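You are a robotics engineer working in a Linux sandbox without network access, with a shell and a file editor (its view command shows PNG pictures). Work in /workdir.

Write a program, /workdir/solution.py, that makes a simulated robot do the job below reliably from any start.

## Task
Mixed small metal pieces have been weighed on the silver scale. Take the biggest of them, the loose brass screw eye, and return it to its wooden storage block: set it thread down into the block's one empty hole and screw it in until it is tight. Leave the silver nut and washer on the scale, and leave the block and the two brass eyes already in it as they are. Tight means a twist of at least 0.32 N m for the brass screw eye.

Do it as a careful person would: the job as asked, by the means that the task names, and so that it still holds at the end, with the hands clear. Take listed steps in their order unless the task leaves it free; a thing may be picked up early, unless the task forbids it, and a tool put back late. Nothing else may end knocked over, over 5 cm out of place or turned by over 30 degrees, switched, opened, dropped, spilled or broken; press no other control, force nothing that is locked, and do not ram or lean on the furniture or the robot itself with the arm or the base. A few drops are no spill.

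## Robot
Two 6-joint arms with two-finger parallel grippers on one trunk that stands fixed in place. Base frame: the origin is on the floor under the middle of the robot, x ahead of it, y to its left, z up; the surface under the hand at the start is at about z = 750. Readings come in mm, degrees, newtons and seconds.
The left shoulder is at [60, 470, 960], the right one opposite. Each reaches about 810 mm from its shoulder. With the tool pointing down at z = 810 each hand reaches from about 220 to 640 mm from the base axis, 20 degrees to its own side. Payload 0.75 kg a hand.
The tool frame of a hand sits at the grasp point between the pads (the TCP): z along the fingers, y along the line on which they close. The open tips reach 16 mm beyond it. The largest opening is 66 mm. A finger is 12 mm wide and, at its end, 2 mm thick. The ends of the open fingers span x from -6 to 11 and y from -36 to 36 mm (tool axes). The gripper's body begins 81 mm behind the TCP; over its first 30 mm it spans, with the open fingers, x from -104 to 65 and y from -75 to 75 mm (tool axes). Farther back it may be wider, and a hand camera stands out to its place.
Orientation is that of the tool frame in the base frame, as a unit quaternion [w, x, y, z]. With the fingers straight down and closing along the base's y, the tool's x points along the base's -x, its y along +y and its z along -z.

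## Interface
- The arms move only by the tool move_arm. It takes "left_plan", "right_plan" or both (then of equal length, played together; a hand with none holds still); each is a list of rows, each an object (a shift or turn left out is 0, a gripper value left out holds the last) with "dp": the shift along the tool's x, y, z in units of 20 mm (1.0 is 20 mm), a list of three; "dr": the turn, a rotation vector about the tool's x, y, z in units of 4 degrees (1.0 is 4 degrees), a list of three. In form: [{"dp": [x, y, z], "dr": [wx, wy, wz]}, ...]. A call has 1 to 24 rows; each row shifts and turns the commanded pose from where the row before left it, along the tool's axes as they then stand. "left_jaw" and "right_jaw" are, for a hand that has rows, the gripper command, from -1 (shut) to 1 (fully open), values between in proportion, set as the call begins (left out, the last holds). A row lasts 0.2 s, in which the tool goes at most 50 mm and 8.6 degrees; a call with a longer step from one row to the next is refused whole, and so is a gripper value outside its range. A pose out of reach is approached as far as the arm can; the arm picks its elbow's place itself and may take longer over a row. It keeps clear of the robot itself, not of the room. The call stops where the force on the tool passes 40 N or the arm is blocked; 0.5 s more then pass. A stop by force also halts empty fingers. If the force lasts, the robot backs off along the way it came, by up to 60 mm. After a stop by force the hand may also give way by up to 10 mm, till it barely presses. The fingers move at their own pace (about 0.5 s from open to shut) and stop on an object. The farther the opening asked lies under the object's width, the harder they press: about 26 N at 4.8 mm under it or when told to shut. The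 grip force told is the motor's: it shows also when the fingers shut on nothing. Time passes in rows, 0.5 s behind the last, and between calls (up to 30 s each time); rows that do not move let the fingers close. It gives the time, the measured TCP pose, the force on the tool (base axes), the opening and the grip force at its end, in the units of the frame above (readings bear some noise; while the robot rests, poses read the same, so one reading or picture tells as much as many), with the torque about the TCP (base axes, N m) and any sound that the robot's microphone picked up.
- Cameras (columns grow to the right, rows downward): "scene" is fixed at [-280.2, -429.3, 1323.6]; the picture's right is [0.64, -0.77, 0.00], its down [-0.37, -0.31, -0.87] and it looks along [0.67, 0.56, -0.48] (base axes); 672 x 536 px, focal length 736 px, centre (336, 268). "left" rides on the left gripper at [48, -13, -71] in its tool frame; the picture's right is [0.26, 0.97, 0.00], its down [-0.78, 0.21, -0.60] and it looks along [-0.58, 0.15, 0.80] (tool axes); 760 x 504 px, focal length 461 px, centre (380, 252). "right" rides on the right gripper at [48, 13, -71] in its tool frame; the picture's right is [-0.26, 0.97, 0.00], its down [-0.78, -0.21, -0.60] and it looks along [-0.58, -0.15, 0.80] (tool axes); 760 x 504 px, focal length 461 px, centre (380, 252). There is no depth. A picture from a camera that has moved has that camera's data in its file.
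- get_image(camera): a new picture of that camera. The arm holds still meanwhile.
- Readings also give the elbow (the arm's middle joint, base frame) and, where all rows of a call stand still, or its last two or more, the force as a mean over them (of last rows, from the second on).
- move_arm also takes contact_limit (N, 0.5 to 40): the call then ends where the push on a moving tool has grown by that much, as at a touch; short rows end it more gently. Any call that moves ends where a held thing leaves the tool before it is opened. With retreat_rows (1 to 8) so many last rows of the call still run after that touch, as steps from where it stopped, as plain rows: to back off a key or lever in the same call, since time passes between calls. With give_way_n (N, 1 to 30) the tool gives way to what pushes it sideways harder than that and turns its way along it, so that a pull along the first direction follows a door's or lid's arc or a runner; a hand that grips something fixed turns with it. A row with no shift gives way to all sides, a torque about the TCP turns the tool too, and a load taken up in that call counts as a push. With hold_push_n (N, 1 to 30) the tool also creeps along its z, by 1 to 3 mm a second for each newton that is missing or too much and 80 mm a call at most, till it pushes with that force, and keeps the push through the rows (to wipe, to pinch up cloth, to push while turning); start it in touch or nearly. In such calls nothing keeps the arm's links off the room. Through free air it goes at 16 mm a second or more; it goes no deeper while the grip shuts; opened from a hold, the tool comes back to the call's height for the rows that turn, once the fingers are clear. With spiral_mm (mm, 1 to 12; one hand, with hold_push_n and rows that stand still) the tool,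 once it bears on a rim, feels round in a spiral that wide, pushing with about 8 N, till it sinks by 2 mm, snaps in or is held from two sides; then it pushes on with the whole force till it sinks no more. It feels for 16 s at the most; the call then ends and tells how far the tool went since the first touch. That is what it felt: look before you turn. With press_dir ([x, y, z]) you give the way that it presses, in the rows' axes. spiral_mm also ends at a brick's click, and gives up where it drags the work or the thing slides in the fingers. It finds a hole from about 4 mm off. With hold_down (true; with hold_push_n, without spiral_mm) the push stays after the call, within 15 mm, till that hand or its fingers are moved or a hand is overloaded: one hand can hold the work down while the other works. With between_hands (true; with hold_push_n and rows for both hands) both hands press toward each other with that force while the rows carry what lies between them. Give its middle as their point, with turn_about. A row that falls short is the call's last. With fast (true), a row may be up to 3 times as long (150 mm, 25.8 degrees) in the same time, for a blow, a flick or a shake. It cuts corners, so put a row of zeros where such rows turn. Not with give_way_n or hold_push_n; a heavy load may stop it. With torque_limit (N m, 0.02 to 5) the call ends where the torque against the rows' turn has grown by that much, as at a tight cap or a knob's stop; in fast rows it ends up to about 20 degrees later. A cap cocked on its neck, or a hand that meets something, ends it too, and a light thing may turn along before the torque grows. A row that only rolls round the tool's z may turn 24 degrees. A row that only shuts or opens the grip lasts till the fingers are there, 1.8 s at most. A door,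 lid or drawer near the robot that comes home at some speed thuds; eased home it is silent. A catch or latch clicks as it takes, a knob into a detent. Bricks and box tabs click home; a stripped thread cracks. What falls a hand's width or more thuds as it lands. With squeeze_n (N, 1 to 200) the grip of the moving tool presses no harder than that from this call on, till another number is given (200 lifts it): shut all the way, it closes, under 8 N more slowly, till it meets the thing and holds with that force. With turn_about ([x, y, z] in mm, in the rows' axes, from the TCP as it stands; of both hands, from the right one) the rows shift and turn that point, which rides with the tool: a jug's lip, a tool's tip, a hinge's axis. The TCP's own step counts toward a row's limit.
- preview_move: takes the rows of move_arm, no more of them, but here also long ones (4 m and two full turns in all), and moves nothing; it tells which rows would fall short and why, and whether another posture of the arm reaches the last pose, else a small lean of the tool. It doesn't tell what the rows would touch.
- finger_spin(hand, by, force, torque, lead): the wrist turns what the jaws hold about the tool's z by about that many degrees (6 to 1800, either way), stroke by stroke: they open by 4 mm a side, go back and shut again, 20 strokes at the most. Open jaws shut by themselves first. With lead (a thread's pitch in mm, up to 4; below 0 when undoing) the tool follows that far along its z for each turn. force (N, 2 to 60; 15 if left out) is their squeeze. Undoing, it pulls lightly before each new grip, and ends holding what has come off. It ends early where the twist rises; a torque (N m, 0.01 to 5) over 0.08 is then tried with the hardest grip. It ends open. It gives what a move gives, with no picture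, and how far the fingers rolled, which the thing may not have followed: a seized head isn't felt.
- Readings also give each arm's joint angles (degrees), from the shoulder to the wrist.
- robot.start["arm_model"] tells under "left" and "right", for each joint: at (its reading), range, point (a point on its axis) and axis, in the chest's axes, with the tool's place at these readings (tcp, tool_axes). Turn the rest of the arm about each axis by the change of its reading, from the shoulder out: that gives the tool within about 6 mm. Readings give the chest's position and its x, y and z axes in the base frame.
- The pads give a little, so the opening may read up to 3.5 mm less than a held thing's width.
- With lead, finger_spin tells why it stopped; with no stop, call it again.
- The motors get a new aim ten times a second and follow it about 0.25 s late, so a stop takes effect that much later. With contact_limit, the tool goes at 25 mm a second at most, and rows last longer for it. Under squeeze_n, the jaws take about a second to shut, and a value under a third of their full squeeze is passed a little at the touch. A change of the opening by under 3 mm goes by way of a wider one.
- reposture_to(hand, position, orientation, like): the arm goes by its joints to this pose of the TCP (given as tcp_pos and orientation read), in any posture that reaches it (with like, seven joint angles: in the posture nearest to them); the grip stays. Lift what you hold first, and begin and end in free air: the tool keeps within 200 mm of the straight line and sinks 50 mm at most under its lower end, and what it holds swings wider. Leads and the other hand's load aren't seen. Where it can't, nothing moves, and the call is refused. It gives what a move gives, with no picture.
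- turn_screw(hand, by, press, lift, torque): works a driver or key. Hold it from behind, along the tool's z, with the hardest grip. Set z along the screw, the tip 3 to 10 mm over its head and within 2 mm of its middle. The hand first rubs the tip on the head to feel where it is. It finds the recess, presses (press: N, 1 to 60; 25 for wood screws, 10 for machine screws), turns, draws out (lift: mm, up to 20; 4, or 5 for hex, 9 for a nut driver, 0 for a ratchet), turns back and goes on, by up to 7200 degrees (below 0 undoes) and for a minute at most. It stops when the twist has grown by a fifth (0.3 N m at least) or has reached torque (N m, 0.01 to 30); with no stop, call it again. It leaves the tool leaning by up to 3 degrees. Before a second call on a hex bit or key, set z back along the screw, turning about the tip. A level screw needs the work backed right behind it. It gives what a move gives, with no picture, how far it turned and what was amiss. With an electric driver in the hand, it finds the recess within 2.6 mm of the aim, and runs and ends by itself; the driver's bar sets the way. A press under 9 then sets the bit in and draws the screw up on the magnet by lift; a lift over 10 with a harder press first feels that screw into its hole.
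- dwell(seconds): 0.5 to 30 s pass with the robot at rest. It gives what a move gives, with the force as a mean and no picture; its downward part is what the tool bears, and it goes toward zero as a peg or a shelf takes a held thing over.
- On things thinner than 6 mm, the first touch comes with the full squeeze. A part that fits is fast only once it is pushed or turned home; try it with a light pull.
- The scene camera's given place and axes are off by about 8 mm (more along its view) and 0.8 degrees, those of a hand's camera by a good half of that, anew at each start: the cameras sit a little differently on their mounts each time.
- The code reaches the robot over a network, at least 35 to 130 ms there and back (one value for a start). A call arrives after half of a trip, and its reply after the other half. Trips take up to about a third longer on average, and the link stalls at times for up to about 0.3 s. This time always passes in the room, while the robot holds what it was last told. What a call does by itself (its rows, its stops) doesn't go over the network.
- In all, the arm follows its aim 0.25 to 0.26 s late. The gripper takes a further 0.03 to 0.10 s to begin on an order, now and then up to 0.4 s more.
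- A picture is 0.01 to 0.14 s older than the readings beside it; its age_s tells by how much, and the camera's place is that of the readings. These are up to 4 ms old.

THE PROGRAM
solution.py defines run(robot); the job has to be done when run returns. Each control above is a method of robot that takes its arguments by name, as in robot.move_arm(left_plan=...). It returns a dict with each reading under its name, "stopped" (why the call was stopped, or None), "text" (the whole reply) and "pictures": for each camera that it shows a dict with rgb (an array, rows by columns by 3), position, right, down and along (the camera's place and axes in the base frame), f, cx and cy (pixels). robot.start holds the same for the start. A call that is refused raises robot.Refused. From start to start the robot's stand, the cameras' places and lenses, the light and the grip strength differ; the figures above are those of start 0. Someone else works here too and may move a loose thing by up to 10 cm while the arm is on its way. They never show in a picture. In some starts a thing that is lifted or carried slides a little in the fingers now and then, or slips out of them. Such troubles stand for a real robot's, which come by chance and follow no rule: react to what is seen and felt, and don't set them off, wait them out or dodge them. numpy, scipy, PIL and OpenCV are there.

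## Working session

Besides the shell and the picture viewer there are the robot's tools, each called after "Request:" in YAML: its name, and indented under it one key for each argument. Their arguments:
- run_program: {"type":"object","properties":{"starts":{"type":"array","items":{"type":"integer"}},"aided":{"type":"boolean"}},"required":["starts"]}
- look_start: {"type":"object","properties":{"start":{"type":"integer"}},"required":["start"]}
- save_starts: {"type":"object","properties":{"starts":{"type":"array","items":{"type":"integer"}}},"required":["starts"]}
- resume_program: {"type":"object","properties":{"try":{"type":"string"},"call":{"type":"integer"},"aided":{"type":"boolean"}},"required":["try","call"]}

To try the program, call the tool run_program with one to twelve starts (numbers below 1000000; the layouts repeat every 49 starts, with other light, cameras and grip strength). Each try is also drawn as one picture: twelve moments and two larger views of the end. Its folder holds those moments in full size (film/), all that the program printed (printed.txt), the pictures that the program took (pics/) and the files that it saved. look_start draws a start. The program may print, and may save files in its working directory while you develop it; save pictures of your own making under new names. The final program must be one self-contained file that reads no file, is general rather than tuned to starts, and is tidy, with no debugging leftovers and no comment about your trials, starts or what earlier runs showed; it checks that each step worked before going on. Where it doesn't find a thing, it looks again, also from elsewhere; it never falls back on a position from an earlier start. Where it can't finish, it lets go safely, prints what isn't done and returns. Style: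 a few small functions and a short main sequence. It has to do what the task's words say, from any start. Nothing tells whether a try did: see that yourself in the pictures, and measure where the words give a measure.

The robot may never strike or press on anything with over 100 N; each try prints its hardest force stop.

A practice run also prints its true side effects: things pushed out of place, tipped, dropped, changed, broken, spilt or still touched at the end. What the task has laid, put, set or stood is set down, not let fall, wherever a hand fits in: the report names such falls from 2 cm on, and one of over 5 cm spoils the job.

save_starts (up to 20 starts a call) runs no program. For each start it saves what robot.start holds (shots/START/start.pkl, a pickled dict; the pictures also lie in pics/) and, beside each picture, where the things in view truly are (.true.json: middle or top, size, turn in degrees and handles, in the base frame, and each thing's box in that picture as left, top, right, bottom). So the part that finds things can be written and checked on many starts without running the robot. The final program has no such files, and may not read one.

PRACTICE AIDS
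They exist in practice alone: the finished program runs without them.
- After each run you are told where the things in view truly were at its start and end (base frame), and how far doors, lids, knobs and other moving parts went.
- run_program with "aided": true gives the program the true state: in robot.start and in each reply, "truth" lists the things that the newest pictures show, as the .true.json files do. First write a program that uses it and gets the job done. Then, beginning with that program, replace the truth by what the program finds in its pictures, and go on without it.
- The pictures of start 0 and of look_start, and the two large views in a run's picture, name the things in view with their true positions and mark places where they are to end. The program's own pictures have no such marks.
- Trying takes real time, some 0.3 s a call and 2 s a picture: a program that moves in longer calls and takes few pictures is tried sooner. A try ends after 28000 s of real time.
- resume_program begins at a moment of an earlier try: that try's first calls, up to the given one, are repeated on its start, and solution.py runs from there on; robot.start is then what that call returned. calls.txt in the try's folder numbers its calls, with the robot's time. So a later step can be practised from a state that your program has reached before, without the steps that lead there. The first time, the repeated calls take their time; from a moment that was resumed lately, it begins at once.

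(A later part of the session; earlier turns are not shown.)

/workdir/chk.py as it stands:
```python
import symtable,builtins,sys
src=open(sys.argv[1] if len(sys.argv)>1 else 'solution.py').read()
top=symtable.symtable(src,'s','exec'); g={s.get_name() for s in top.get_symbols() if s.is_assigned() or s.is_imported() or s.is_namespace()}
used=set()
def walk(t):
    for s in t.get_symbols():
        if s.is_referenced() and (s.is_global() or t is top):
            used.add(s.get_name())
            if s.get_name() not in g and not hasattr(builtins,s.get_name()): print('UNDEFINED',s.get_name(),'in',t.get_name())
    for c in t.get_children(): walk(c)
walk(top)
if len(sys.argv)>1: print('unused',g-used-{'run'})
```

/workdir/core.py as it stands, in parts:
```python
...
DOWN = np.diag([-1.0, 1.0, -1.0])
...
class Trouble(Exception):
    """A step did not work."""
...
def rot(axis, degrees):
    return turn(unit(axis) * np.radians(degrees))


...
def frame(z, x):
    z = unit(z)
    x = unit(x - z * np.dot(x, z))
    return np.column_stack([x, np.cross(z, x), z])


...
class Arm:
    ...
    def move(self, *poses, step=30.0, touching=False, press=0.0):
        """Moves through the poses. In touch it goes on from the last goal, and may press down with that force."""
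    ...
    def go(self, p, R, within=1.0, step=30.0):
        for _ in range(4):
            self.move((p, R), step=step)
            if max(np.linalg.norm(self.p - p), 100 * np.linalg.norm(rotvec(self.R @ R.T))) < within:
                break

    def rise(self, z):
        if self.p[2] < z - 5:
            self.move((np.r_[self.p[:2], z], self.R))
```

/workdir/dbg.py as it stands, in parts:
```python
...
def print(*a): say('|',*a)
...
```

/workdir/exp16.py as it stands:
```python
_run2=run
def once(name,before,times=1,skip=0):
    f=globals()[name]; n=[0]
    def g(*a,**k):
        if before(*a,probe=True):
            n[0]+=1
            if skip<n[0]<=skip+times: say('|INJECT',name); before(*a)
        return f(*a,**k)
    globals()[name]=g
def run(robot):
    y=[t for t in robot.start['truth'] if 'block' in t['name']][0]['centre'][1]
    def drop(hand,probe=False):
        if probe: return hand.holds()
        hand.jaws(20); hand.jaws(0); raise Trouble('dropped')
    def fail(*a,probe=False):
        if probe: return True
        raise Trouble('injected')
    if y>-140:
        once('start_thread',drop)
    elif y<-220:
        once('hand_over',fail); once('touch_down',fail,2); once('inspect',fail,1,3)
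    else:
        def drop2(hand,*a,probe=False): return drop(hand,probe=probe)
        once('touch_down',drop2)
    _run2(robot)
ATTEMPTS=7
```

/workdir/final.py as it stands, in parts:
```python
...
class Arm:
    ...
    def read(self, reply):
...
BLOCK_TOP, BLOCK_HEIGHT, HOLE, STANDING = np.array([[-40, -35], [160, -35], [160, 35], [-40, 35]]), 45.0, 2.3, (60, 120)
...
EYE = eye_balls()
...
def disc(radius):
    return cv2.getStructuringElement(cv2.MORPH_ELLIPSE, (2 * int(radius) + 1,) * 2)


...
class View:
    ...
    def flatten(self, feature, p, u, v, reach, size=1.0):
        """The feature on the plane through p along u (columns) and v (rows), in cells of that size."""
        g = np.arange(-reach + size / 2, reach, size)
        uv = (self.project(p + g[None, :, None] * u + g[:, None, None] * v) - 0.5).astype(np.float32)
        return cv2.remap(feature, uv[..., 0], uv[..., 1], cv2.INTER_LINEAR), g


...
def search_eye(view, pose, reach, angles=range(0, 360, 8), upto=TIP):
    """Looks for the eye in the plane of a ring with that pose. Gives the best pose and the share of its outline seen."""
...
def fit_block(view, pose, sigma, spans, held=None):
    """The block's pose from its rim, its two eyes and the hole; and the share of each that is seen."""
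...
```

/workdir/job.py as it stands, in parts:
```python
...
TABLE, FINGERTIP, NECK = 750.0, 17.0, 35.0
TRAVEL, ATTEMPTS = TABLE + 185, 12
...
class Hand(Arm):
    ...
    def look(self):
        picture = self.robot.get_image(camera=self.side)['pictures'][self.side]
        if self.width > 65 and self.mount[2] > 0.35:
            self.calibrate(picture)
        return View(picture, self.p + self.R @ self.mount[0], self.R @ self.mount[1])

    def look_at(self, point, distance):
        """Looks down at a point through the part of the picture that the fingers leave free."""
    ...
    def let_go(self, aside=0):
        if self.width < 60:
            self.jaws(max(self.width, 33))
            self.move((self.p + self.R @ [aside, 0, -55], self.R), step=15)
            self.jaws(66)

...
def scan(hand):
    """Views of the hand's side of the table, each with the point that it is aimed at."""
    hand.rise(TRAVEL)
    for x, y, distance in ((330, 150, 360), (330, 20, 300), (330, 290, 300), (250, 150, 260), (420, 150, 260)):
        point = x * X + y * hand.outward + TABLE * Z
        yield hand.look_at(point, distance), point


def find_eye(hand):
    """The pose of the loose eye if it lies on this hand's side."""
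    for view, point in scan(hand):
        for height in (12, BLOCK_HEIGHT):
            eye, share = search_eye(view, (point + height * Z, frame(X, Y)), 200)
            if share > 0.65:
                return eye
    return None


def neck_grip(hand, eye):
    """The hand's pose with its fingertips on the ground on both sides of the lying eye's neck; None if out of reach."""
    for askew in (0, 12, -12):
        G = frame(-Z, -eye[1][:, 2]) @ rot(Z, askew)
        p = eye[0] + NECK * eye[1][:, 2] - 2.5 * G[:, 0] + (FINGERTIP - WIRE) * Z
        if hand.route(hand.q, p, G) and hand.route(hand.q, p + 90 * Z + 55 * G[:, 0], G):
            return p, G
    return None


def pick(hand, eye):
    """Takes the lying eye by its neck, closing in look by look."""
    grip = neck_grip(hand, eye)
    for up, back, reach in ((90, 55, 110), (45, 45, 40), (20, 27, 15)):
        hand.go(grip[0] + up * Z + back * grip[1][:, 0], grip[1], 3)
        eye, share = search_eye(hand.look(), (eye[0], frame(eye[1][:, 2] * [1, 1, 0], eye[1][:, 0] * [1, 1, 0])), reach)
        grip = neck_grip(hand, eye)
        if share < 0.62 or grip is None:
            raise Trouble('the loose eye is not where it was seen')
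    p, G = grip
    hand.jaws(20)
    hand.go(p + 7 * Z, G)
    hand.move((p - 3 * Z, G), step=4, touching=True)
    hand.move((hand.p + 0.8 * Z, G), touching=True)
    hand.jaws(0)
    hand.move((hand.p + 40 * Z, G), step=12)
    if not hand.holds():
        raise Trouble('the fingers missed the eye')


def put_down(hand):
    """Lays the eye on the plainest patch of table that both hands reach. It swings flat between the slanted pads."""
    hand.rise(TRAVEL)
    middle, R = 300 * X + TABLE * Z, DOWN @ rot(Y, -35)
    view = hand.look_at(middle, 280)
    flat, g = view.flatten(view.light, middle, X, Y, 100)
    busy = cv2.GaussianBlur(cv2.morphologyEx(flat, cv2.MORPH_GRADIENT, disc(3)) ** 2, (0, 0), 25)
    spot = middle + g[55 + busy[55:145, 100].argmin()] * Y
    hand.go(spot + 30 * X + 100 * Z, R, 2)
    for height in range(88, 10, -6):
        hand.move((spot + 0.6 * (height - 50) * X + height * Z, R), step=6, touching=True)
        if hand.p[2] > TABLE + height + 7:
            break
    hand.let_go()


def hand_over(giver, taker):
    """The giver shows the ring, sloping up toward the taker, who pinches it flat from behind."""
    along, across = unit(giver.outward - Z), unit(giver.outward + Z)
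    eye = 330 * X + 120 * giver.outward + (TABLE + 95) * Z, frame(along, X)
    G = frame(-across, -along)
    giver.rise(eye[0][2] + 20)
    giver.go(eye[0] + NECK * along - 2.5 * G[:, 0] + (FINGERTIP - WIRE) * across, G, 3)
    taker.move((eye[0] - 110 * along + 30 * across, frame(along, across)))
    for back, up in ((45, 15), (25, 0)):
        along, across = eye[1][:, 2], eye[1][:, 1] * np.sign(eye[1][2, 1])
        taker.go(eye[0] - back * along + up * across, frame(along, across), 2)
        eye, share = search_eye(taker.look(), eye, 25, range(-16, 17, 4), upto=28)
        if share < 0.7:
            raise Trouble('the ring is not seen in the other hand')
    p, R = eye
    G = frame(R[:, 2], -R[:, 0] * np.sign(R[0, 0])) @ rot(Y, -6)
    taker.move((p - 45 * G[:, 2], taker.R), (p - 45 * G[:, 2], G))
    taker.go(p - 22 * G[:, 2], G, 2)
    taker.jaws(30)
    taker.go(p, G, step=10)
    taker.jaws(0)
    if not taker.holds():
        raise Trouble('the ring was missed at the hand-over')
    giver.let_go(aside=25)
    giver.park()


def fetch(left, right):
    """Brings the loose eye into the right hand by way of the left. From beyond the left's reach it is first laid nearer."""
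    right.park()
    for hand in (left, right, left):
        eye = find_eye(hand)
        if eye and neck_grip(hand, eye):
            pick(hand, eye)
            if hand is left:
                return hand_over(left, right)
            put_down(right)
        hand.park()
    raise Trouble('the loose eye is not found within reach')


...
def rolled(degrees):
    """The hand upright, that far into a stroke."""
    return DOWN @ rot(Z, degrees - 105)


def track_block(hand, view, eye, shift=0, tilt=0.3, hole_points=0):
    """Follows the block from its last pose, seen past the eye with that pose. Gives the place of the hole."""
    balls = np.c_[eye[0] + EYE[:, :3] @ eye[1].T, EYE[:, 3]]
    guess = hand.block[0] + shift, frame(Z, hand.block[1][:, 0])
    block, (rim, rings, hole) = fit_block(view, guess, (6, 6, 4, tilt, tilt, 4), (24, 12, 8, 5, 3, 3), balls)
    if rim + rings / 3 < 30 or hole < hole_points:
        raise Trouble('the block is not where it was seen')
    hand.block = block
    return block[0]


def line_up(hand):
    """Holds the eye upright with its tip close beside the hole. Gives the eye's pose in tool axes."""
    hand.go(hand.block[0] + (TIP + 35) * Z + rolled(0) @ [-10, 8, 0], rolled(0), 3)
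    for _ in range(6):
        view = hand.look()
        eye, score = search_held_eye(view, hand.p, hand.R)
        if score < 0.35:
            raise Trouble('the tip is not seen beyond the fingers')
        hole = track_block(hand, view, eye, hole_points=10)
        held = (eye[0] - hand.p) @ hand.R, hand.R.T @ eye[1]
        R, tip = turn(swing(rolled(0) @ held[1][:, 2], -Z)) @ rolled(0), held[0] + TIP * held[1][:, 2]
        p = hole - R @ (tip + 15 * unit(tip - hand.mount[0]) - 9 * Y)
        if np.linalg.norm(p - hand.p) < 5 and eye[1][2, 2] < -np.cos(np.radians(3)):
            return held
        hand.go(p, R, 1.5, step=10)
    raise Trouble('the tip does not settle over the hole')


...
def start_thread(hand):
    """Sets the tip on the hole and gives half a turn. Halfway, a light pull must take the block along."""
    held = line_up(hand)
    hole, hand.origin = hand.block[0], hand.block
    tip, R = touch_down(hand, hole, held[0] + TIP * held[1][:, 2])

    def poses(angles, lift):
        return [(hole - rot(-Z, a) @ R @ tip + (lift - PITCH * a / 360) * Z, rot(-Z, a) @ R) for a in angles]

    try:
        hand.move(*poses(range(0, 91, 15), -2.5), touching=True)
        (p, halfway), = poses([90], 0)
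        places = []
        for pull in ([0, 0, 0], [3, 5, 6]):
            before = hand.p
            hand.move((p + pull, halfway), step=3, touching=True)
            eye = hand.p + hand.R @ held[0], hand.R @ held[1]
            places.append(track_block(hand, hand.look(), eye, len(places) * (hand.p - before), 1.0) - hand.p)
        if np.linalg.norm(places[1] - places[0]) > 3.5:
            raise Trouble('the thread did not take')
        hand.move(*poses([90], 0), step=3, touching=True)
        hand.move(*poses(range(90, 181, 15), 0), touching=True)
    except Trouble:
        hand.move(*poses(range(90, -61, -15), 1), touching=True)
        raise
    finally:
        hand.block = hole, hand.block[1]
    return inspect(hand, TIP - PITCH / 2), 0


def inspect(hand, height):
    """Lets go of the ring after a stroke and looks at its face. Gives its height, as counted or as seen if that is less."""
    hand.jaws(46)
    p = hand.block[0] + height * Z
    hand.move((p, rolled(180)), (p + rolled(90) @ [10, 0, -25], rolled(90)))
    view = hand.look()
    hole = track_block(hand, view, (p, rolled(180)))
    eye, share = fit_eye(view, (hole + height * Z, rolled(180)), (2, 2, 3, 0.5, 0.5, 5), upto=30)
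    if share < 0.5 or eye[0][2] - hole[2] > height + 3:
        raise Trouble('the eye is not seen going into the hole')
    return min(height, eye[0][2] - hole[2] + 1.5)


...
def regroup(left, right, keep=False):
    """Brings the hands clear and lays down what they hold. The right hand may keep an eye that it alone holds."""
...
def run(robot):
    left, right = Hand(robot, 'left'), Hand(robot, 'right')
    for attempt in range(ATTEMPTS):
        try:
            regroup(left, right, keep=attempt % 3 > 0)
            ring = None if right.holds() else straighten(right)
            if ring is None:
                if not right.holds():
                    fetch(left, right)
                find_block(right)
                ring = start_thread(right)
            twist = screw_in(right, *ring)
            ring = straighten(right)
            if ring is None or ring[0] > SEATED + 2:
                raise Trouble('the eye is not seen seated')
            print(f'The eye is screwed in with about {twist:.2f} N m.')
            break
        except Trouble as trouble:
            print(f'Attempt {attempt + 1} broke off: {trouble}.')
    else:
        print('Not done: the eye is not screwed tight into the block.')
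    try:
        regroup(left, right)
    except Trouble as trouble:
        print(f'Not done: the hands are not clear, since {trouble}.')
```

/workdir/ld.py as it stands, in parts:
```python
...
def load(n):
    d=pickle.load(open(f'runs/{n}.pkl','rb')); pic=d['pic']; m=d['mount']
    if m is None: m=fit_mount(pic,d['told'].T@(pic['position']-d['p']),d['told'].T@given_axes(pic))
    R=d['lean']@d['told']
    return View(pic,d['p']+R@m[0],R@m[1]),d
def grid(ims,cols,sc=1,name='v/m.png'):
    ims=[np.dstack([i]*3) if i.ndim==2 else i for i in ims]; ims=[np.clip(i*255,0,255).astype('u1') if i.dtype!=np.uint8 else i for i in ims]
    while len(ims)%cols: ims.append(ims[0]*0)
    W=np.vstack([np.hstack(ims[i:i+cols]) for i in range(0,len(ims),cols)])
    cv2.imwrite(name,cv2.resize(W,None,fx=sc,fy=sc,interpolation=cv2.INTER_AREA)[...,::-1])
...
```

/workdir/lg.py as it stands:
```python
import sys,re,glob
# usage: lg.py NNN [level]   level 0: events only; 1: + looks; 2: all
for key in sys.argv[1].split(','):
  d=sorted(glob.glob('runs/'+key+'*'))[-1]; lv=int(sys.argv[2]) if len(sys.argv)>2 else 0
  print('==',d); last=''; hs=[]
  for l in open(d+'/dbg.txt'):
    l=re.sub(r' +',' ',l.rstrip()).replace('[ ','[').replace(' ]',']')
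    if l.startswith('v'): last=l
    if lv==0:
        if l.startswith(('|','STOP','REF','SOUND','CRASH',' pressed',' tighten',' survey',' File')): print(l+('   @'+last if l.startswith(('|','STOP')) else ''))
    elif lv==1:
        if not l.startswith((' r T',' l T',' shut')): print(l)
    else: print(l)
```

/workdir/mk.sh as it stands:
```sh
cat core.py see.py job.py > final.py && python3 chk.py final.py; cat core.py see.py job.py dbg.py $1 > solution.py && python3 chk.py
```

```bash
cd /workdir && python3 lg.py 029_start10,029_start11,029_start12 | cut -c1-230 | uniq -f3 | head -60
```

```text
== runs/029_start10
|INJECT hand_over   @v7 l [336. 83. 807.] w 66.0 m 0.34 B[310,-230,772]y-90.0t0 E[330,91,771]y-95.0t90
| Attempt 1 broke off: injected.   @v7 l [336. 83. 807.] w 66.0 m 0.34 B[310,-230,772]y-90.0t0 E[330,91,771]y-95.0t90
 survey None
| Attempt 2 broke off: the fingers missed the eye.   @v15 l [283. 13. 787.] w 66.0 m 0.34 B[310,-230,772]y-90.0t0 E[294,10,753]y-179.0t90
 survey None
| Attempt 3 broke off: the fingers missed the eye.   @v22 l [285. 14. 788.] w 66.1 m 0.34 B[310,-230,772]y-90.0t0 E[294,10,753]y-179.0t90
 survey None
| Attempt 4 broke off: the fingers missed the eye.   @v34 r [274. 12. 792.] w 65.8 m 0.25 B[310,-230,772]y-90.0t0 E[294,10,753]y-179.0t90
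 survey None
|INJECT touch_down   @v46 r [298. -171. 871.] w 5.0 m 0.25 B[310,-230,772]y-90.0t0 E[300,-174,850]y14.0t1
| Attempt 5 broke off: injected.   @v46 r [298. -171. 871.] w 5.0 m 0.25 B[310,-230,772]y-90.0t0 E[300,-174,850]y14.0t1
|INJECT touch_down   @v49 r [298. -174. 873.] w 5.0 m 0.25 B[310,-230,772]y-90.0t0 E[300,-176,852]y14.0t2
| Attempt 6 broke off: injected.   @v49 r [298. -174. 873.] w 5.0 m 0.25 B[310,-230,772]y-90.0t0 E[300,-176,852]y14.0t2
 survey None
|INJECT inspect   @v67 r [301. -172. 879.] w 46.0 m 0.25 B[312,-229,772]y-92.0t0 E[314,-169,833]y-166.0t0
| Attempt 7 broke off: injected.   @v67 r [301. -172. 879.] w 46.0 m 0.25 B[312,-229,772]y-92.0t0 E[314,-169,833]y-166.0t0
| Not done: the eye is not screwed tight into the block.   @v67 r [301. -172. 879.] w 46.0 m 0.25 B[312,-229,772]y-92.0t0 E[314,-169,833]y-166.0t0
== runs/029_start11
| Attempt 1 broke off: the fingers missed the eye.   @v7 l [324. 128. 802.] w 66.1 m 0.22 B[310,-180,772]y-90.0t0 E[330,141,771]y-95.0t90
 survey None
|INJECT touch_down   @v18 r [303. -126. 871.] w 5.2 m 0.15 B[310,-180,772]y-90.0t0 E[302,-125,850]y11.0t1
| Attempt 2 broke off: dropped.   @v18 r [303. -126. 871.] w 5.2 m 0.15 B[310,-180,772]y-90.0t0 E[302,-125,850]y11.0t1
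 pressed [P14 F19 dz1.4 q-47 w5.0] [P27 F35 dz2.0 q-47 w5.0] 13 10 19 18 21 21 24 30 25 27 19/F25w5.1 32 27 29 31 31 29 30 28 28 30 27 28/F27w5.2 34 31 35 32 33 31 31 30 32 32 41 49/F24w5.1 62/F23w5.2 64/F26w5.5 74/F25w5.6 81/F23w
 tighten 0.51
| The eye is screwed in with about 0.51 N m.   @v44 r [270. -143. 934.] w 66.1 m 0.15 B[301,-176,772]y-93.0t0 E[304,-116,804]y17.0t0
== runs/029_start12
|INJECT start_thread   @v10 r [268. -105. 936.] w 5.3 m 0.34 B[310,-130,772]y-90.0t0 E[269,-104,912]y-84.0t6
SOUND ['heard: thud']
| Attempt 1 broke off: dropped.   @v10 r [268. -105. 936.] w 5.3 m 0.34 B[310,-130,772]y-90.0t0 E[269,-104,912]y-84.0t6
 survey None
| Attempt 2 broke off: the loose eye is not found within reach.   @v27 l [452. 133. 929.] w 65.7 m 0.19 B[316,-152,772]y-89.0t0 E[276,3,753]y170.0t90
 survey None
| Attempt 3 broke off: the block is not where it was seen.   @v39 r [312. -106. 876.] w 5.5 m 0.34 B[316,-152,772]y-89.0t0 E[314,-106,850]y21.0t3
 survey None
| Attempt 4 broke off: the fingers missed the eye.   @v51 r [296. 27. 786.] w 66.1 m 0.34 B[316,-152,772]y-89.0t0 E[310,28,753]y35.0t90
 survey None
 pressed [P14 F19 dz1.1 q-53 w4.8] [P27 F31 dz0.9 q-53 w4.8] 14 27 16 39 33 36 34 39 38 47 43/F27w4.9 41 46 31 41 30 32 48 40 37 45 37 29/F20w5.0 39 40 26 37 35 31 29 31 30 33 33 41/F21w5.1 52
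 tighten 0
 pressed [P14 F19 dz2.3 q-54 w5.3] [P27 F30 dz2.0 q-53 w5.3] 35 51 61/F23w5.6 61/F23w5.9 69/F23w6.0 69/F23w6.0 68/F22w6.0 96/F22w6.0 89/F22w6.0
 tighten 0.48
| The eye is screwed in with about 0.48 N m.   @v88 r [278. -131. 936.] w 66.3 m 0.34 B[309,-155,772]y-101.0t0 E[320,-96,804]y-172.0t0
```

```bash
cd /workdir && python3 lg.py 029_start11 2 | grep -A8 "^v7 " | cut -c1-150; python3 lg.py 029_start11 2 | grep -A6 "^v13 " | cut -c1-150;  python3 lg.py 029_start10 2 | grep -E -A5 "^v(7|15|22|34|41) " | cut -c1-150; python3 lg.py 029_start12 2 | grep -E -A5 "^v(51) " | cut -c1-150
```

```text
v7 l [324. 128. 802.] w 66.1 m 0.22 B[310,-180,772]y-90.0t0 E[330,141,771]y-95.0t90
 search_eye ([[327.6 118. 769.8] z[-3 100 -1] x[-100 -3 2]], 0.94)
 l T [326.3 155.5 780.5] err [0.8 -0.2 4.8] [-0.3 -0.3 -0.3] F [2. -1. 16.] tz -0.09 w 20.3 q6 141
 l T [327.1 155.3 786.1] err [2.3 -2.9 2.8] [-0.3 -0.3 -0.2] F [3. -4. -7.] tz 0.05 w 19.7 q6 141
 shut l 0.0 [330.5 151. 793.2] [0.8 -1.9 -2.9]
| Attempt 1 broke off: the fingers missed the eye.
>> regroup
v8 r [277. -150. 931.] w 66.3 m 0.15 B[310,-180,772]y-90.0t0 E[335,140,771]y-99.0t90
 search_block ([[313.4 -121. 793.4] z[0 0 100] x[7 -100 0]], 0.73)
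v13 l [328. 128. 802.] w 66.0 m 0.22 B[310,-180,772]y-90.0t0 E[335,140,771]y-99.0t90
 search_eye ([[330.1 117.6 769.8] z[5 100 -1] x[-100 5 2]], 0.94)
 l T [332. 155. 780.5] err [-0.4 0.7 4.6] [0.2 -0.2 0.] F [2. -3. 17.] tz -0.01 w 20.8 q6 136
 l T [331.6 155.7 785.9] err [-1.1 0.4 0.5] [0.2 -0. 0.] F [10. -12. -9.] tz -0.01 w 20.3 q6 136
 shut l 5.0 [329.3 156.5 786.4] [11.4 -12.5 -0.3]
>> hand_over
v14 r [330. 99. 887.] w 66.3 m 0.15 B[310,-180,772]y-90.0t0 E[313,133,822]y-95.0t44
v7 l [336. 83. 807.] w 66.0 m 0.34 B[310,-230,772]y-90.0t0 E[330,91,771]y-95.0t90
 search_eye ([[332.4 70.7 769.4] z[6 100 6] x[-100 7 -3]], 0.96)
 l T [334.9 108. 782.4] err [-0.2 -0.4 2.3] [-0.2 -0.1 -0.1] F [2. -3. 6.] tz -0.05 w 20.0 q6 139
 l T [334.7 107.6 785.5] err [0.5 0. -1.1] [-0.2 -0.3 -0.1] F [4. -5. -9.] tz 0.02 w 20.0 q6 139
 shut l 5.0 [334.8 107.1 784.9] [2.2 -3.7 -2.2]
|INJECT hand_over
--
v15 l [283. 13. 787.] w 66.0 m 0.34 B[310,-230,772]y-90.0t0 E[294,10,753]y-179.0t90
 search_eye ([[272.7 13. 753.2] z[100 0 5] x[0 100 -5]], 0.79)
 l T [310.1 12.9 766.] err [-0.8 -1.7 7.5] [-0.6 0.3 -0.1] F [-2. 1. 12.] tz -0.03 w 19.4 q6 61
 l T [309.3 11.2 774.3] err [0.6 -2.3 3.6] [-0.3 0.3 -0.1] F [-2. 4. -7.] tz -0.04 w 20.0 q6 61
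 shut l 0.3 [310.4 7.5 780.1] [-2.3 5. -4.6]
| Attempt 2 broke off: the fingers missed the eye.
--
v22 l [285. 14. 788.] w 66.1 m 0.34 B[310,-230,772]y-90.0t0 E[294,10,753]y-179.0t90
 search_eye ([[272.9 13.3 752.8] z[100 0 5] x[0 100 -5]], 0.75)
 l T [310.3 13.4 765.5] err [0.2 -3. 6.4] [-0.8 -0.3 0.2] F [-1. -0. 11.] tz -0.01 w 19.3 q6 62
 l T [310.5 10.4 772.7] err [-0.4 -1.5 3.1] [-0.5 -0.3 0.2] F [-3. 7. -5.] tz 0.03 w 20.3 q6 62
 shut l 0.0 [311. 7.8 778.8] [-3.4 7. -3.7]
| Attempt 3 broke off: the fingers missed the eye.
--
v34 r [274. 12. 792.] w 65.8 m 0.25 B[310,-230,772]y-90.0t0 E[294,10,753]y-179.0t90
 search_eye ([[267.2 10. 750.4] z[100 9 3] x[-9 99 -5]], 0.75)
 r T [304.5 13.5 762.6] err [2.1 1. 7.8] [0. -0.4 -0.2] F [-0. -1. 19.] tz 0.04 w 18.2 q6 58
 r T [306.6 14.5 771.2] err [3.2 0. 2.3] [0.2 -0.2 -0.1] F [-1. -3. -7.] tz -0.03 w 20.3 q6 57
 shut r 0.0 [310.6 14.5 774.1] [6.3 12.1 -6.5]
| Attempt 4 broke off: the fingers missed the eye.
--
v41 l [283. 14. 787.] w 66.0 m 0.34 B[310,-230,772]y-90.0t0 E[294,10,753]y-179.0t90
 search_eye ([[272.5 12.8 752.9] z[100 0 5] x[0 100 -5]], 0.82)
 l T [310. 12.8 765.7] err [0.4 -0.9 2.4] [-0.2 -0.3 -0.1] F [2. -2. 6.] tz -0.06 w 20.8 q6 61
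 l T [310.4 11.9 768.9] err [-1. 0.4 -0.3] [0. 0. -0.] F [-3. 5. -5.] tz -0.07 w 20.8 q6 61
 shut l 4.9 [308.5 12.4 769.4] [-3.3 5. 0.3]
>> hand_over
v51 r [296. 27. 786.] w 66.1 m 0.34 B[316,-152,772]y-89.0t0 E[310,28,753]y35.0t90
 search_eye ([[286. 33.4 754.7] z[93 -36 1] x[36 93 5]], 0.83)
 r T [320.9 19.9 766.] err [1. 0.6 4.5] [-0. -0. -0.] F [-9. -17. 4.] tz 0.03 w 20.2 q6 81
 r T [321.9 20.5 771.3] err [0.1 2.3 -0.4] [0.6 0.1 -0.1] F [-1. -2. -8.] tz 0.01 w 20.2 q6 81
 shut r 0.0 [323.1 24.6 778.8] [-0.1 2.2 -6.1]
| Attempt 4 broke off: the fingers missed the eye.
```

```bash
cd /workdir && python3 lg.py 029_start10 2 | grep -A16 "put_down" | cut -c1-130 | awk 'NR<4||NR%3==0' | head -24; python3 - <<'E'
exec(open('ld.py').read())
import json
t=json.load(open(glob.glob('shots/1/pics/*left*.true.json')[0])); 
for x in (t if isinstance(t,list) else t['things']):
    if 'scale' in x['name'] or 'foam' in x['name']: print(x)
ims=[]
for n in ('029_start10/v8','029_start10/v50'):
    v,d=load(n); middle=300*X+750*Z
    flat,g=v.flatten(v.light,middle,X,Y,100)
    busy=cv2.GaussianBlur(cv2.morphologyEx(flat,cv2.MORPH_GRADIENT,disc(3))**2,(0,0),25)
    print(g[55+busy[55:145,100].argmin()], busy[55:145:10,100]*100)
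    ims+=[v.rgb]
grid(ims,2,.6)
E
```

```text
>> put_down
v8 l [310. 38. 939.] w 5.0 m 0.34 B[310,-230,772]y-90.0t0 E[309,16,936]y-90.0t67
 l T [322.8 9.5 838.] err [1. -0.4 0.9] [-0.1 -0.2 0.3] F [1. -2. 5.] tz 0.2 w 5.0 q6 97
 l T [312. 9.5 820.] err [1.5 -0.5 1.6] [0. -0.3 0.3] F [0. -2. 4.] tz 0.35 w 5.0 q6 100
 l T [301.2 9.5 802.] err [0.9 -1.3 0.9] [0. -0.4 0.3] F [1. -3. 5.] tz 0.29 w 5.0 q6 103
v9 r [272. -198. 934.] w 65.8 m 0.25 B[310,-230,772]y-90.0t0 E[294,10,753]y-179.0t90
v10 r [272. -198. 934.] w 65.8 m 0.25 B[310,-230,772]y-90.0t0 E[294,10,753]y-179.0t90
--
 r T [322.8 -4.5 838.] err [0.2 -1.5 -1.2] [-0.3 -0. -0.] F [1. 3. 5.] tz -0.21 w 5.0 q6 98
 r T [312. -4.5 820.] err [0.9 -2.2 -2.2] [-0.4 -0. -0.] F [2. 3. 5.] tz -0.21 w 5.0 q6 101
 r T [301.2 -4.5 802.] err [3.1 -2.5 1.9] [-0.2 -0.4 0.] F [2. 3. 7.] tz -0.26 w 5.0 q6 105
 r T [290.4 -4.5 784.] err [0.6 0. 5.] [0.2 -0.6 0.4] F [-2. -1. 12.] tz -0.31 w 5.4 q6 108
 r T [279.6 -4.5 766.] err [4. 0.1 6.] [0.3 -0.7 0.4] F [1. 3. 9.] tz -0.08 w 5.5 q6 111
{'name': 'parts scale', 'centre': [330.0, 110.0, 759.0], 'size': [170.0, 220.0, 18.0], 'yaw': -90.0, 'tilt': 0, 'foot_top_z': [750.0, 768.0], 'box': [342, 0, 656, 189]}
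{'name': 'parts scale tare button', 'centre': [244.0, 55.0, 769.0], 'handles': [[244.0, 55.0, 771.0]], 'moves': 'slides', 'axis': [0.0, 0.0, -1.0], 'now': -0.0, 'shut_open': [0.0, 2.0]}
{'name': 'foam pad', 'centre': [685.0, -92.0, 770.0], 'corners': [[884.0, -347.0, 770.0], [880.0, 164.0, 771.0], [486.0, 162.0, 771.0], [488.0, -349.0, 771.0]], 'top_z': 790.0, 'box': [54, 191, 507, 504]}
9.5 [176.83 120.99  74.91  44.85  29.57  24.43  24.7   26.94  28.96]
-4.5 [ 57.63  49.87  41.18  33.64  30.25  34.97  52.4   86.48 137.38]
```

View /workdir/v/m.png

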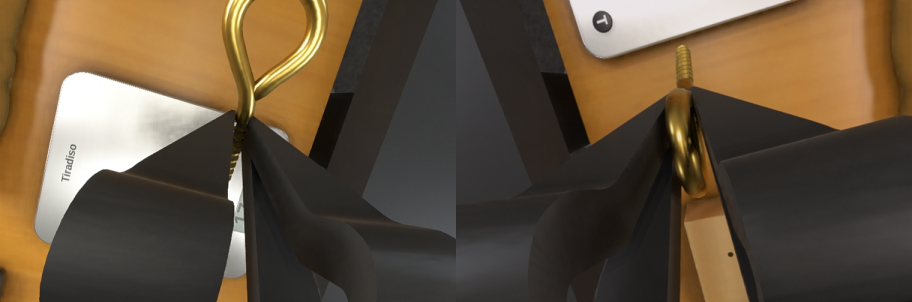

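```bash
cd /workdir && python3 lg.py 029_start12 1 | sed -n '/^v13 /,/^v40 /p' | sed -E 's/ z\[[^]]*\] x\[[^]]*\]//; s/ w [0-9.]+ m [0-9.]+//; s/B\[[^ ]* //' | paste -sd' ' | sed 's/ v\([0-9]\)/\nv\1/g; s/search_//g; s/  */ /g' | cut -c1-170
```

```text
v13 l [369. 125. 1030.] E[287,-90,798]y18.0t90 eye ([[520.8 331.5 766.9]], 0.38) eye ([[457.2 34.6 791.1]], 0.40)
v14 l [348. 53. 966.] E[287,-90,798]y18.0t90 eye ([[468.3 240. 762.4]], 0.39) eye ([[458.1 214.4 793.9]], 0.37)
v15 l [365. 272. 972.] E[287,-90,798]y18.0t90 eye ([[432.7 328.5 760.8]], 0.44) eye ([[421.9 320.8 792.1]], 0.41)
v16 l [281. 136. 932.] E[287,-90,798]y18.0t90 eye ([[464.6 25.2 758.3]], 0.36) eye ([[436.6 140.6 787.8]], 0.36)
v17 l [452. 136. 930.] E[287,-90,798]y18.0t90 eye ([[445.4 313.3 760.3]], 0.32) eye ([[442.2 288.7 793.3]], 0.31)
v18 r [368. -126. 1015.] E[287,-90,798]y18.0t90 eye ([[310.5 -82. 789.1]], 0.69) >> pick
v19 r [326. -79. 892.] E[287,-90,798]y18.0t90 eye ([[306.8 -82.8 795.5]], 0.84)
v20 r [315. -82. 856.] E[287,-90,798]y18.0t90 eye ([[308. -84.3 797.1]], 0.87)
v21 r [297. -85. 831.] E[286,-93,798]y17.0t90 eye ([[308.4 -88.7 797.6]], 0.88) >> put_down
v22 r [316. -33. 936.] E[314,-14,926]y93.0t67
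v23 l [371. 125. 1028.] E[276,3,753]y170.0t90 eye ([[505.5 310.4 761.7]], 0.28) eye ([[455.4 36.6 791.]], 0.38)
v24 l [347. 54. 968.] E[276,3,753]y170.0t90 eye ([[249.9 -9.7 764.8]], 0.55) eye ([[268.4 -1.4 824.]], 0.51)
v25 l [365. 271. 971.] E[276,3,753]y170.0t90 eye ([[433.8 328.2 760.6]], 0.45) eye ([[422.3 320.6 791.6]], 0.42)
v26 l [282. 136. 931.] E[276,3,753]y170.0t90 eye ([[248.9 -4.1 762.5]], 0.61) eye ([[251. 9. 791.2]], 0.51)
v27 l [452. 133. 929.] E[276,3,753]y170.0t90 eye ([[444. 311. 764.1]], 0.34) eye ([[440.9 287.9 794.]], 0.30) | Attempt 2 broke off: the loose eye is not found within rea
v28 r [273. -104. 939.] E[276,3,753]y170.0t90 block ([[304.3 -93.7 794.2]], 0.96) fit_block ([[304.6 -93.9 792.8]], (132, 302, 24))
v29 r [273. -104. 939.] E[276,3,753]y170.0t90 ring ([[311.3 -98.1 828.8]], 0.10) survey None
v30 l [369. 126. 1032.] E[276,3,753]y170.0t90 eye ([[503.5 333.2 763.2]], 0.35) eye ([[506.3 313.5 796.1]], 0.42)
v31 l [346. 56. 966.] E[276,3,753]y170.0t90 eye ([[242. -5.9 764.6]], 0.72) >> pick
v32 l [225. -9. 868.] E[276,3,753]y170.0t90 eye ([[244.3 1.1 752.8]], 0.90)
v33 l [237. -1. 811.] E[276,3,753]y170.0t90 eye ([[248. 1.7 753.2]], 0.82)
v34 l [259. 3. 788.] E[276,3,753]y170.0t90 eye ([[248.5 0.4 756.3]], 0.81) >> hand_over
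v35 r [320. 98. 889.] E[319,138,822]y-91.0t45 eye ([[323.2 119.3 842.6]], 1.00)
v36 r [318. 103. 860.] E[319,138,822]y-91.0t45 eye ([[325.7 117.8 840.6]], 0.99)
v37 r [306. -143. 936.] E[311,-143,914]y-91.0t8 block ([[311.4 -97.7 794.2]], 0.92) fit_block ([[309.9 -91.2 792.2]], (64, 234, 0)) >> start_thread
v38 r [324. -100. 896.] E[330,-102,874]y17.0t14 held_eye ([[323.7 -100.8 898.3]], 0.51) fit_block ([[312.4 -93.6 794.2]], (50, 0, 24))
v39 r [312. -106. 876.] E[314,-106,850]y21.0t3 held_eye ([[311.8 -107.3 877.8]], 0.55) fit_block ([[313.9 -94.3 795.8]], (49, 0, 0)) | Attempt 3 broke off: the block is n
v40 r [311. -34. 938.] E[309,-20,914]y-173.0t31
```

```bash
cd /workdir && python3 - <<'E'
s=open('core.py').read()
s=s.replace('''    def rise(self, z):''','''    def rest(self, press):
        """Takes the lead off the joints, so that the hand stays where it has got to."""
        self.goal = self.q
        self.move((self.p, self.R), touching=True, press=press)

    def rise(self, z):''')
open('core.py','w').write(s)
s=open('job.py').read()
def sub(a,b,new):
    global s
    i=s.index(a); j=s.index(b,i); s=s[:i]+new+s[j:]
def rep(a,b):
    global s
    assert s.count(a)==1,(a,s.count(a)); s=s.replace(a,b)
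sub('def find_eye','def neck_grip','''def find_eye(hand):
    """The pose of the loose eye if it lies on this hand's side. A doubtful find gets a closer look."""
    for view, point in scan(hand):
        for height in (10, BLOCK_HEIGHT):
            eye, share = search_eye(view, (point + height * Z, frame(X, Y)), 200)
            if 0.5 < share < 0.7:
                eye, share = search_eye(hand.look_at(eye[0], 230), (eye[0], frame(X, Y)), 90)
            if share > 0.62:
                return eye
    return None


''')
rep("    hand.move((hand.p + 0.8 * Z, G), touching=True)\n","    hand.rest(press=2)\n")
sub('def put_down','def hand_over','''def put_down(hand, block, slant=0):
    """Lays the eye on the table beside the block, where both hands reach. An eye that hangs down needs a slant to swing flat."""
    spot, R = np.array([300, np.clip(block[0][1] + 115, -50, 50), TABLE]), DOWN @ rot(Y, -slant)
    way = [spot + height * Z + (height - 50) * np.sin(np.radians(slant)) * X for height in range(100, 10, -6)]
    hand.rise(TRAVEL)
    hand.move((np.r_[way[0][:2], TRAVEL], R))
    hand.go(way[0], R, 2)
    for p in way[1:]:
        hand.move((p, R), step=6, touching=True)
        if hand.p[2] > p[2] + 8:
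            break
    hand.let_go()


''')
rep("            put_down(right)\n","            put_down(right, right.block)\n")
rep("            put_down(hand)\n","            put_down(hand, right.block, slant=35 if hand is right else 0)\n")
sub('def track_block','def line_up','''def track_block(hand, view, eye, shift=0, tilt=0.3):
    """Follows the block from its last pose, seen past the eye with that pose. Tells whether the hole shows."""
    balls = np.c_[eye[0] + EYE[:, :3] @ eye[1].T, EYE[:, 3]]
    guess = hand.block[0] + shift, frame(Z, hand.block[1][:, 0])
    block, (rim, rings, hole) = fit_block(view, guess, (6, 6, 4, tilt, tilt, 4), (24, 12, 8, 5, 3, 3), balls)
    if rim + rings / 3 < 30:
        raise Trouble('the block is not where it was seen')
    hand.block = block
    return hole >= 10


''')
rep("hole = track_block(hand, view, eye, hole_points=10)","hole_shows = track_block(hand, view, eye)")
rep("p = hole - R @ (tip + 15 *","p = hand.block[0] - R @ (tip + 15 *")
rep("if np.linalg.norm(p - hand.p) < 5 and","if hole_shows and np.linalg.norm(p - hand.p) < 5 and")
rep("""            places.append(track_block(hand, hand.look(), eye, len(places) * (hand.p - before), 1.0) - hand.p)
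""","""            track_block(hand, hand.look(), eye, len(places) * (hand.p - before), 1.0)
            places.append(hand.block[0] - hand.p)
""")
rep("""    hole = track_block(hand, view, (p, rolled(180)))
""","""    track_block(hand, view, (p, rolled(180)))
    hole = hand.block[0]
""")
rep("""    for attempt in range(ATTEMPTS):
        try:
            regroup(left, right, keep=attempt % 3 > 0)
""","""    fetched = 0
    for attempt in range(ATTEMPTS):
        try:
            regroup(left, right, keep=attempt < fetched + 3)
""")
rep("""                    fetch(left, right)
""","""                    fetched = attempt
                    fetch(left, right)
""")
open('job.py','w').write(s)
E
python3 - <<'E'
s=open('/workdir/exp16.py').read()
s=s.replace("once('touch_down',fail,2)","once('touch_down',fail,3)").replace("ATTEMPTS=7","ATTEMPTS=9")
open('/workdir/exp16.py','w').write(s)
E
sh mk.sh exp16.py
```

```text
unused set()
```

Request:
run_program:
  starts: [13,14,15]
  aided: true

```text
start 13: the program ran to its end; ended at 957 s after 566 calls; force stops 0; side effects: none; picture: runs/030_start13/film.png
truly, at the start (base frame, mm): test block middle [310.0, -230.0, 772.0], turned -90.0 degrees; brass screw eye middle [310.0, -290.0, 804.0], turned -90.0 degrees; brass screw eye middle [310.0, -230.0, 804.0], turned -90.0 degrees; parts scale tare button middle [244.0, 55.0, 769.0], slid to -0.0 (shut 0.0, open 2.0); brass screw eye middle [330.0, 91.0, 771.0], turned -95.0 degrees; parts scale middle [330.0, 110.0, 759.0], turned -90.0 degrees; washer middle [290.0, 165.0, 769.0], turned -90.0 degrees; nut middle [390.0, 150.0, 772.0], turned -90.0 degrees; screw eye middle [646.0, -166.0, 793.0], turned -74.0 degrees
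truly, at the end (base frame, mm): test block middle [300.0, -229.0, 772.0], turned -101.0 degrees; brass screw eye middle [288.0, -288.0, 804.0], turned -101.0 degrees; brass screw eye middle [300.0, -229.0, 804.0], turned -101.0 degrees; brass screw eye middle [311.0, -170.0, 804.0], turned -171.0 degrees; washer middle [290.0, 165.0, 769.0], turned -90.0 degrees; nut middle [390.0, 150.0, 772.0], turned -90.0 degrees; parts scale middle [330.0, 110.0, 759.0], turned -90.0 degrees; parts scale tare button middle [244.0, 55.0, 769.0], slid to -0.0 (shut 0.0, open 2.0); screw eye middle [646.0, -166.0, 793.0], turned -74.0 degrees; clamp lever middle [709.0, -182.0, 796.0], turned to -0.0 degrees (shut 0.0, open 27.0); spring clamp middle [708.0, -166.0, 796.0], turned 1.0 degrees
truly, parts that move: parts scale tare button slides from 0 (shut) to 2 (open) mm: -0 at the start, -0 to -0 on the way, -0 at the end; clamp lever turns from 0 (shut) to 27 (open) degrees: -0 at the start, -0 to -0 on the way, -0 at the end; clamp lever turns from 0 (shut) to 27 (open) degrees: -0 at the start, -0 to -0 on the way, -0 at the end; clamp lever turns from 0 (shut) to 27 (open) degrees: -0 at the start, -0 to -0 on the way, -0 at the end

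start 14: the program ran to its end; ended at 972 s after 456 calls; force stops 0; side effects: none; picture: runs/030_start14/film.png
truly, at the start (base frame, mm): test block middle [310.0, -180.0, 772.0], turned -90.0 degrees; brass screw eye middle [330.0, 141.0, 771.0], turned -95.0 degrees; parts scale middle [330.0, 160.0, 759.0], turned -90.0 degrees; parts scale tare button middle [244.0, 105.0, 769.0], slid to -0.0 (shut 0.0, open 2.0); nut middle [390.0, 200.0, 772.0], turned -90.0 degrees; washer middle [290.0, 215.0, 769.0], turned -90.0 degrees; brass screw eye middle [310.0, -240.0, 804.0], turned -90.0 degrees; brass screw eye middle [310.0, -180.0, 804.0], turned -90.0 degrees; spring clamp middle [647.0, -9.0, 796.0], turned 60.0 degrees; clamp tray middle [512.0, 360.0, 766.0], turned -90.0 degrees; clamp lever middle [662.0, -17.0, 796.0], turned to -0.0 degrees (shut 0.0, open 27.0); capture button middle [525.0, -620.0, 784.0], slid to -0.0 (shut 0.0, open 2.0); foam pad middle [685.0, -42.0, 770.0]; screw eye middle [725.0, -6.0, 793.0], turned -109.0 degrees
truly, at the end (base frame, mm): test block middle [310.0, -180.0, 772.0], turned -90.0 degrees; brass screw eye middle [310.0, -240.0, 804.0], turned -90.0 degrees; brass screw eye middle [310.0, -180.0, 804.0], turned -90.0 degrees; washer middle [290.0, 215.0, 769.0], turned -90.0 degrees; nut middle [390.0, 200.0, 772.0], turned -90.0 degrees; parts scale middle [330.0, 160.0, 759.0], turned -90.0 degrees; clamp tray middle [512.0, 360.0, 766.0], turned -90.0 degrees; parts scale tare button middle [244.0, 105.0, 769.0], slid to -0.0 (shut 0.0, open 2.0); eye tray middle [512.0, 515.0, 766.0], turned -90.0 degrees; screw eye middle [646.0, -116.0, 793.0], turned -74.0 degrees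; capture button middle [525.0, -620.0, 784.0], slid to -0.0 (shut 0.0, open 2.0); clamp lever middle [709.0, -132.0, 796.0], turned to -0.0 degrees (shut 0.0, open 27.0)
truly, parts that move: parts scale tare button slides from 0 (shut) to 2 (open) mm: -0 at the start, -0 to -0 on the way, -0 at the end; clamp lever turns from 0 (shut) to 27 (open) degrees: -0 at the start, -0 to -0 on the way, -0 at the end; capture button slides from 0 (shut) to 2 (open) mm: -0 at the start, -0 to -0 on the way, -0 at the end; clamp lever turns from 0 (shut) to 27 (open) degrees: -0 at the start, -0 to -0 on the way, -0 at the end; clamp lever turns from 0 (shut) to 27 (open) degrees: -0 at the start, -0 to -0 on the way, -0 at the end; clamp lever turns from 0 (shut) to 27 (open) degrees: -0 at the start, -0 to -0 on the way, -0 at the end

start 15: the program ran to its end; ended at 784 s after 371 calls; force stops 0; side effects: none; picture: runs/030_start15/film.png
truly, at the start (base frame, mm): test block middle [310.0, -130.0, 772.0], turned -90.0 degrees; brass screw eye middle [310.0, -130.0, 804.0], turned -90.0 degrees; brass screw eye middle [310.0, -190.0, 804.0], turned -90.0 degrees; parts scale tare button middle [244.0, 155.0, 769.0], slid to -0.0 (shut 0.0, open 2.0); brass screw eye middle [330.0, 191.0, 771.0], turned -95.0 degrees; parts scale middle [330.0, 210.0, 759.0], turned -90.0 degrees; washer middle [290.0, 265.0, 769.0], turned -90.0 degrees; nut middle [390.0, 250.0, 772.0], turned -90.0 degrees; screw eye middle [646.0, -66.0, 793.0], turned -74.0 degrees
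truly, at the end (base frame, mm): test block middle [310.0, -130.0, 772.0], turned -90.0 degrees; washer middle [290.0, 265.0, 769.0], turned -90.0 degrees; nut middle [390.0, 250.0, 772.0], turned -90.0 degrees; parts scale middle [330.0, 210.0, 759.0], turned -90.0 degrees; parts scale tare button middle [244.0, 155.0, 769.0], slid to -0.0 (shut 0.0, open 2.0); brass screw eye middle [310.0, -130.0, 804.0], turned -90.0 degrees; clamp tray middle [512.0, 410.0, 766.0], turned -90.0 degrees; brass screw eye middle [310.0, -190.0, 804.0], turned -90.0 degrees; brass screw eye middle [200.0, -75.0, 753.0], turned -49.0 degrees
truly, parts that move: parts scale tare button slides from 0 (shut) to 2 (open) mm: -0 at the start, -0 to -0 on the way, -0 at the end; clamp lever turns from 0 (shut) to 27 (open) degrees: -0 at the start, -0 to -0 on the way, -0 at the end; clamp lever turns from 0 (shut) to 27 (open) degrees: -0 at the start, -0 to -0 on the way, -0 at the end; clamp lever turns from 0 (shut) to 27 (open) degrees: -0 at the start, -0 to -0 on the way, -0 at the end; clamp lever turns from 0 (shut) to 27 (open) degrees: -0 at the start, -0 to -0 on the way, -0 at the end; capture button slides from 0 (shut) to 2 (open) mm: -0 at the start, -0 to -0 on the way, -0 at the end
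```

```bash
cd /workdir && python3 lg.py 030_start13,030_start14,030_start15 | cut -c1-260 | grep -v "survey None" | head -60
```

```text
== runs/030_start13
 pressed [P2 F2 dz0.0 q147 w20.5]
|INJECT hand_over   @v7 l [328. 84. 804.] w 65.9 m 0.26 B[310,-230,772]y-90.0t0 E[330,91,771]y-95.0t90
| Attempt 1 broke off: injected.   @v7 l [328. 84. 804.] w 65.9 m 0.26 B[310,-230,772]y-90.0t0 E[330,91,771]y-95.0t90
 pressed [P2 F1 dz2.6 q64 w19.9]
|INJECT touch_down   @v19 r [302. -176. 872.] w 5.1 m 0.23 B[310,-230,772]y-90.0t0 E[302,-175,851]y14.0t1
| Attempt 2 broke off: injected.   @v19 r [302. -176. 872.] w 5.1 m 0.23 B[310,-230,772]y-90.0t0 E[302,-175,851]y14.0t1
|INJECT touch_down   @v23 r [302. -173. 870.] w 5.1 m 0.23 B[310,-230,772]y-90.0t0 E[302,-172,849]y15.0t1
| Attempt 3 broke off: injected.   @v23 r [302. -173. 870.] w 5.1 m 0.23 B[310,-230,772]y-90.0t0 E[302,-172,849]y15.0t1
|INJECT touch_down   @v26 r [302. -176. 872.] w 5.1 m 0.23 B[310,-230,772]y-90.0t0 E[302,-175,851]y14.0t2
| Attempt 4 broke off: injected.   @v26 r [302. -176. 872.] w 5.1 m 0.23 B[310,-230,772]y-90.0t0 E[302,-175,851]y14.0t2
 pressed [P2 F1 dz0.0 q60 w20.3]
|INJECT inspect   @v43 r [302. -176. 878.] w 46.1 m 0.23 B[310,-229,772]y-91.0t0 E[311,-169,833]y15.0t0
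| Attempt 5 broke off: injected.   @v43 r [302. -176. 878.] w 46.1 m 0.23 B[310,-229,772]y-91.0t0 E[311,-169,833]y15.0t0
 survey (60.79, 0.47)
 pressed [P14 F22 dz0.7 q-53 w5.1] [P24 F29 dz1.6 q-53 w5.1] 16 6 25 12 28 11 28 14 26 18 21/F24w5.0 23 27 19 22 20 19 19 19 17 18 18 24/F23w5.1 17 25 18 24 20 23 18 20 21 17 20 19/F18w5.2 24
 tighten 0
 pressed [P14 F22 dz1.8 q-53 w5.1] [P24 F30 dz1.9 q-53 w5.1] 12 20 24 31 25 26 25 30 19 25 31/F20w5.0 21 24 13 6 16 27 22 25 13 24 16 19/F20w5.0 24 27 21 19 20 25 23 14 28 20 24 28/F19w5.3 41
 tighten 0
 pressed [P14 F23 dz2.6 q-54 w5.4] [P23 F28 dz1.5 q-54 w5.3] 51 52 57 67/F17w5.2 60 68/F18w5.3 80/F18w5.6
 tighten 0.48
 survey (32.69, 6.69)
| The eye is screwed in with about 0.48 N m.   @v63 r [274. -203. 931.] w 66.0 m 0.23 B[300,-229,772]y-101.0t0 E[311,-170,804]y-171.0t0
== runs/030_start14
 pressed [P2 F-2 dz0.3 q139 w19.8]
|INJECT touch_down   @v12 r [300. -129. 873.] w 5.0 m 0.28 B[310,-180,772]y-90.0t0 E[300,-129,850]y13.0t1
SOUND ['heard: thud']
| Attempt 1 broke off: dropped.   @v12 r [300. -129. 873.] w 5.0 m 0.28 B[310,-180,772]y-90.0t0 E[300,-129,850]y13.0t1
| Attempt 2 broke off: the loose eye is not found within reach.   @v29 l [447. 139. 925.] w 65.9 m 0.17 B[310,-180,772]y-90.0t0
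| Attempt 3 broke off: the loose eye is not found within reach.   @v46 l [444. 140. 924.] w 65.9 m 0.17 B[310,-180,772]y-90.0t0
| Attempt 4 broke off: the loose eye is not found within reach.   @v65 l [446. 141. 921.] w 65.9 m 0.17 B[310,-180,772]y-90.0t0
| Attempt 5 broke off: the loose eye is not found within reach.   @v82 l [448. 141. 923.] w 65.9 m 0.17 B[310,-180,772]y-90.0t0
| Attempt 6 broke off: the loose eye is not found within reach.   @v99 l [445. 141. 925.] w 65.9 m 0.17 B[310,-180,772]y-90.0t0
| Attempt 7 broke off: the loose eye is not found within reach.   @v116 l [444. 143. 924.] w 65.9 m 0.17 B[310,-180,772]y-90.0t0
| Attempt 8 broke off: the loose eye is not found within reach.   @v134 l [444. 143. 927.] w 65.9 m 0.17 B[310,-180,772]y-90.0t0
| Attempt 9 broke off: the loose eye is not found within reach.   @v152 l [446. 140. 922.] w 65.9 m 0.17 B[310,-180,772]y-90.0t0
| Not done: the eye is not screwed tight into the block.   @v152 l [446. 140. 922.] w 65.9 m 0.17 B[310,-180,772]y-90.0t0
== runs/030_start15
 pressed [P2 F4 dz0.0 q131 w20.1]
|INJECT start_thread   @v10 r [279. -108. 936.] w 5.0 m 0.22 B[310,-130,772]y-90.0t0 E[277,-99,915]y-91.0t11
SOUND ['heard: thud']
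| Attempt 1 broke off: dropped.   @v10 r [279. -108. 936.] w 5.0 m 0.22 B[310,-130,772]y-90.0t0 E[277,-99,915]y-91.0t11
| Attempt 2 broke off: the loose eye is not found within reach.   @v29 l [449. 140. 918.] w 66.0 m 0.2 B[310,-130,772]y-90.0t0 E[199,-104,784]y153.0t145
| Attempt 3 broke off: the loose eye is not found within reach.   @v48 l [449. 139. 919.] w 66.0 m 0.2 B[310,-130,772]y-90.0t0 E[199,-98,783]y159.0t143
| Attempt 4 broke off: the loose eye is not found within reach.   @v67 l [450. 140. 919.] w 66.0 m 0.2 B[310,-130,772]y-90.0t0 E[199,-97,782]y160.0t142
| Attempt 5 broke off: the loose eye is not found within reach.   @v86 l [447. 139. 920.] w 66.0 m 0.2 B[310,-130,772]y-90.0t0 E[199,-95,782]y161.0t140
| Attempt 6 broke off: the loose eye is not found within reach.   @v105 l [449. 137. 916.] w 66.0 m 0.2 B[310,-130,772]y-90.0t0 E[199,-91,780]y166.0t136
 pressed [P2 F-9 dz90.1 q-51 w19.8]
| Attempt 7 broke off: the fingers missed the eye.   @v121 r [205. -127. 850.] w 66.0 m 0.22 B[310,-130,772]y-90.0t0 E[200,-75,753]y-49.0t90
| Attempt 8 broke off: the right hand cannot reach [197. -62. 1142.].   @v121 r [205. -127. 850.] w 66.0 m 0.22 B[310,-130,772]y-90.0t0 E[200,-75,753]y-49.0t90
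| Attempt 9 broke off: the right hand cannot reach [197. -62. 1142.].   @v121 r [205. -127. 850.] w 66.0 m 0.22 B[310,-130,772]y-90.0t0 E[200,-75,753]y-49.0t90
| Not done: the eye is not screwed tight into the block.   @v121 r [205. -127. 850.] w 66.0 m 0.22 B[310,-130,772]y-90.0t0 E[200,-75,753]y-49.0t90
| Not done: the hands are not clear, since the right hand cannot reach [197. -62. 1142.].   @v121 r [205. -127. 850.] w 66.0 m 0.22 B[310,-130,772]y-90.0t0 E[200,-75,753]y-49.0t90
```

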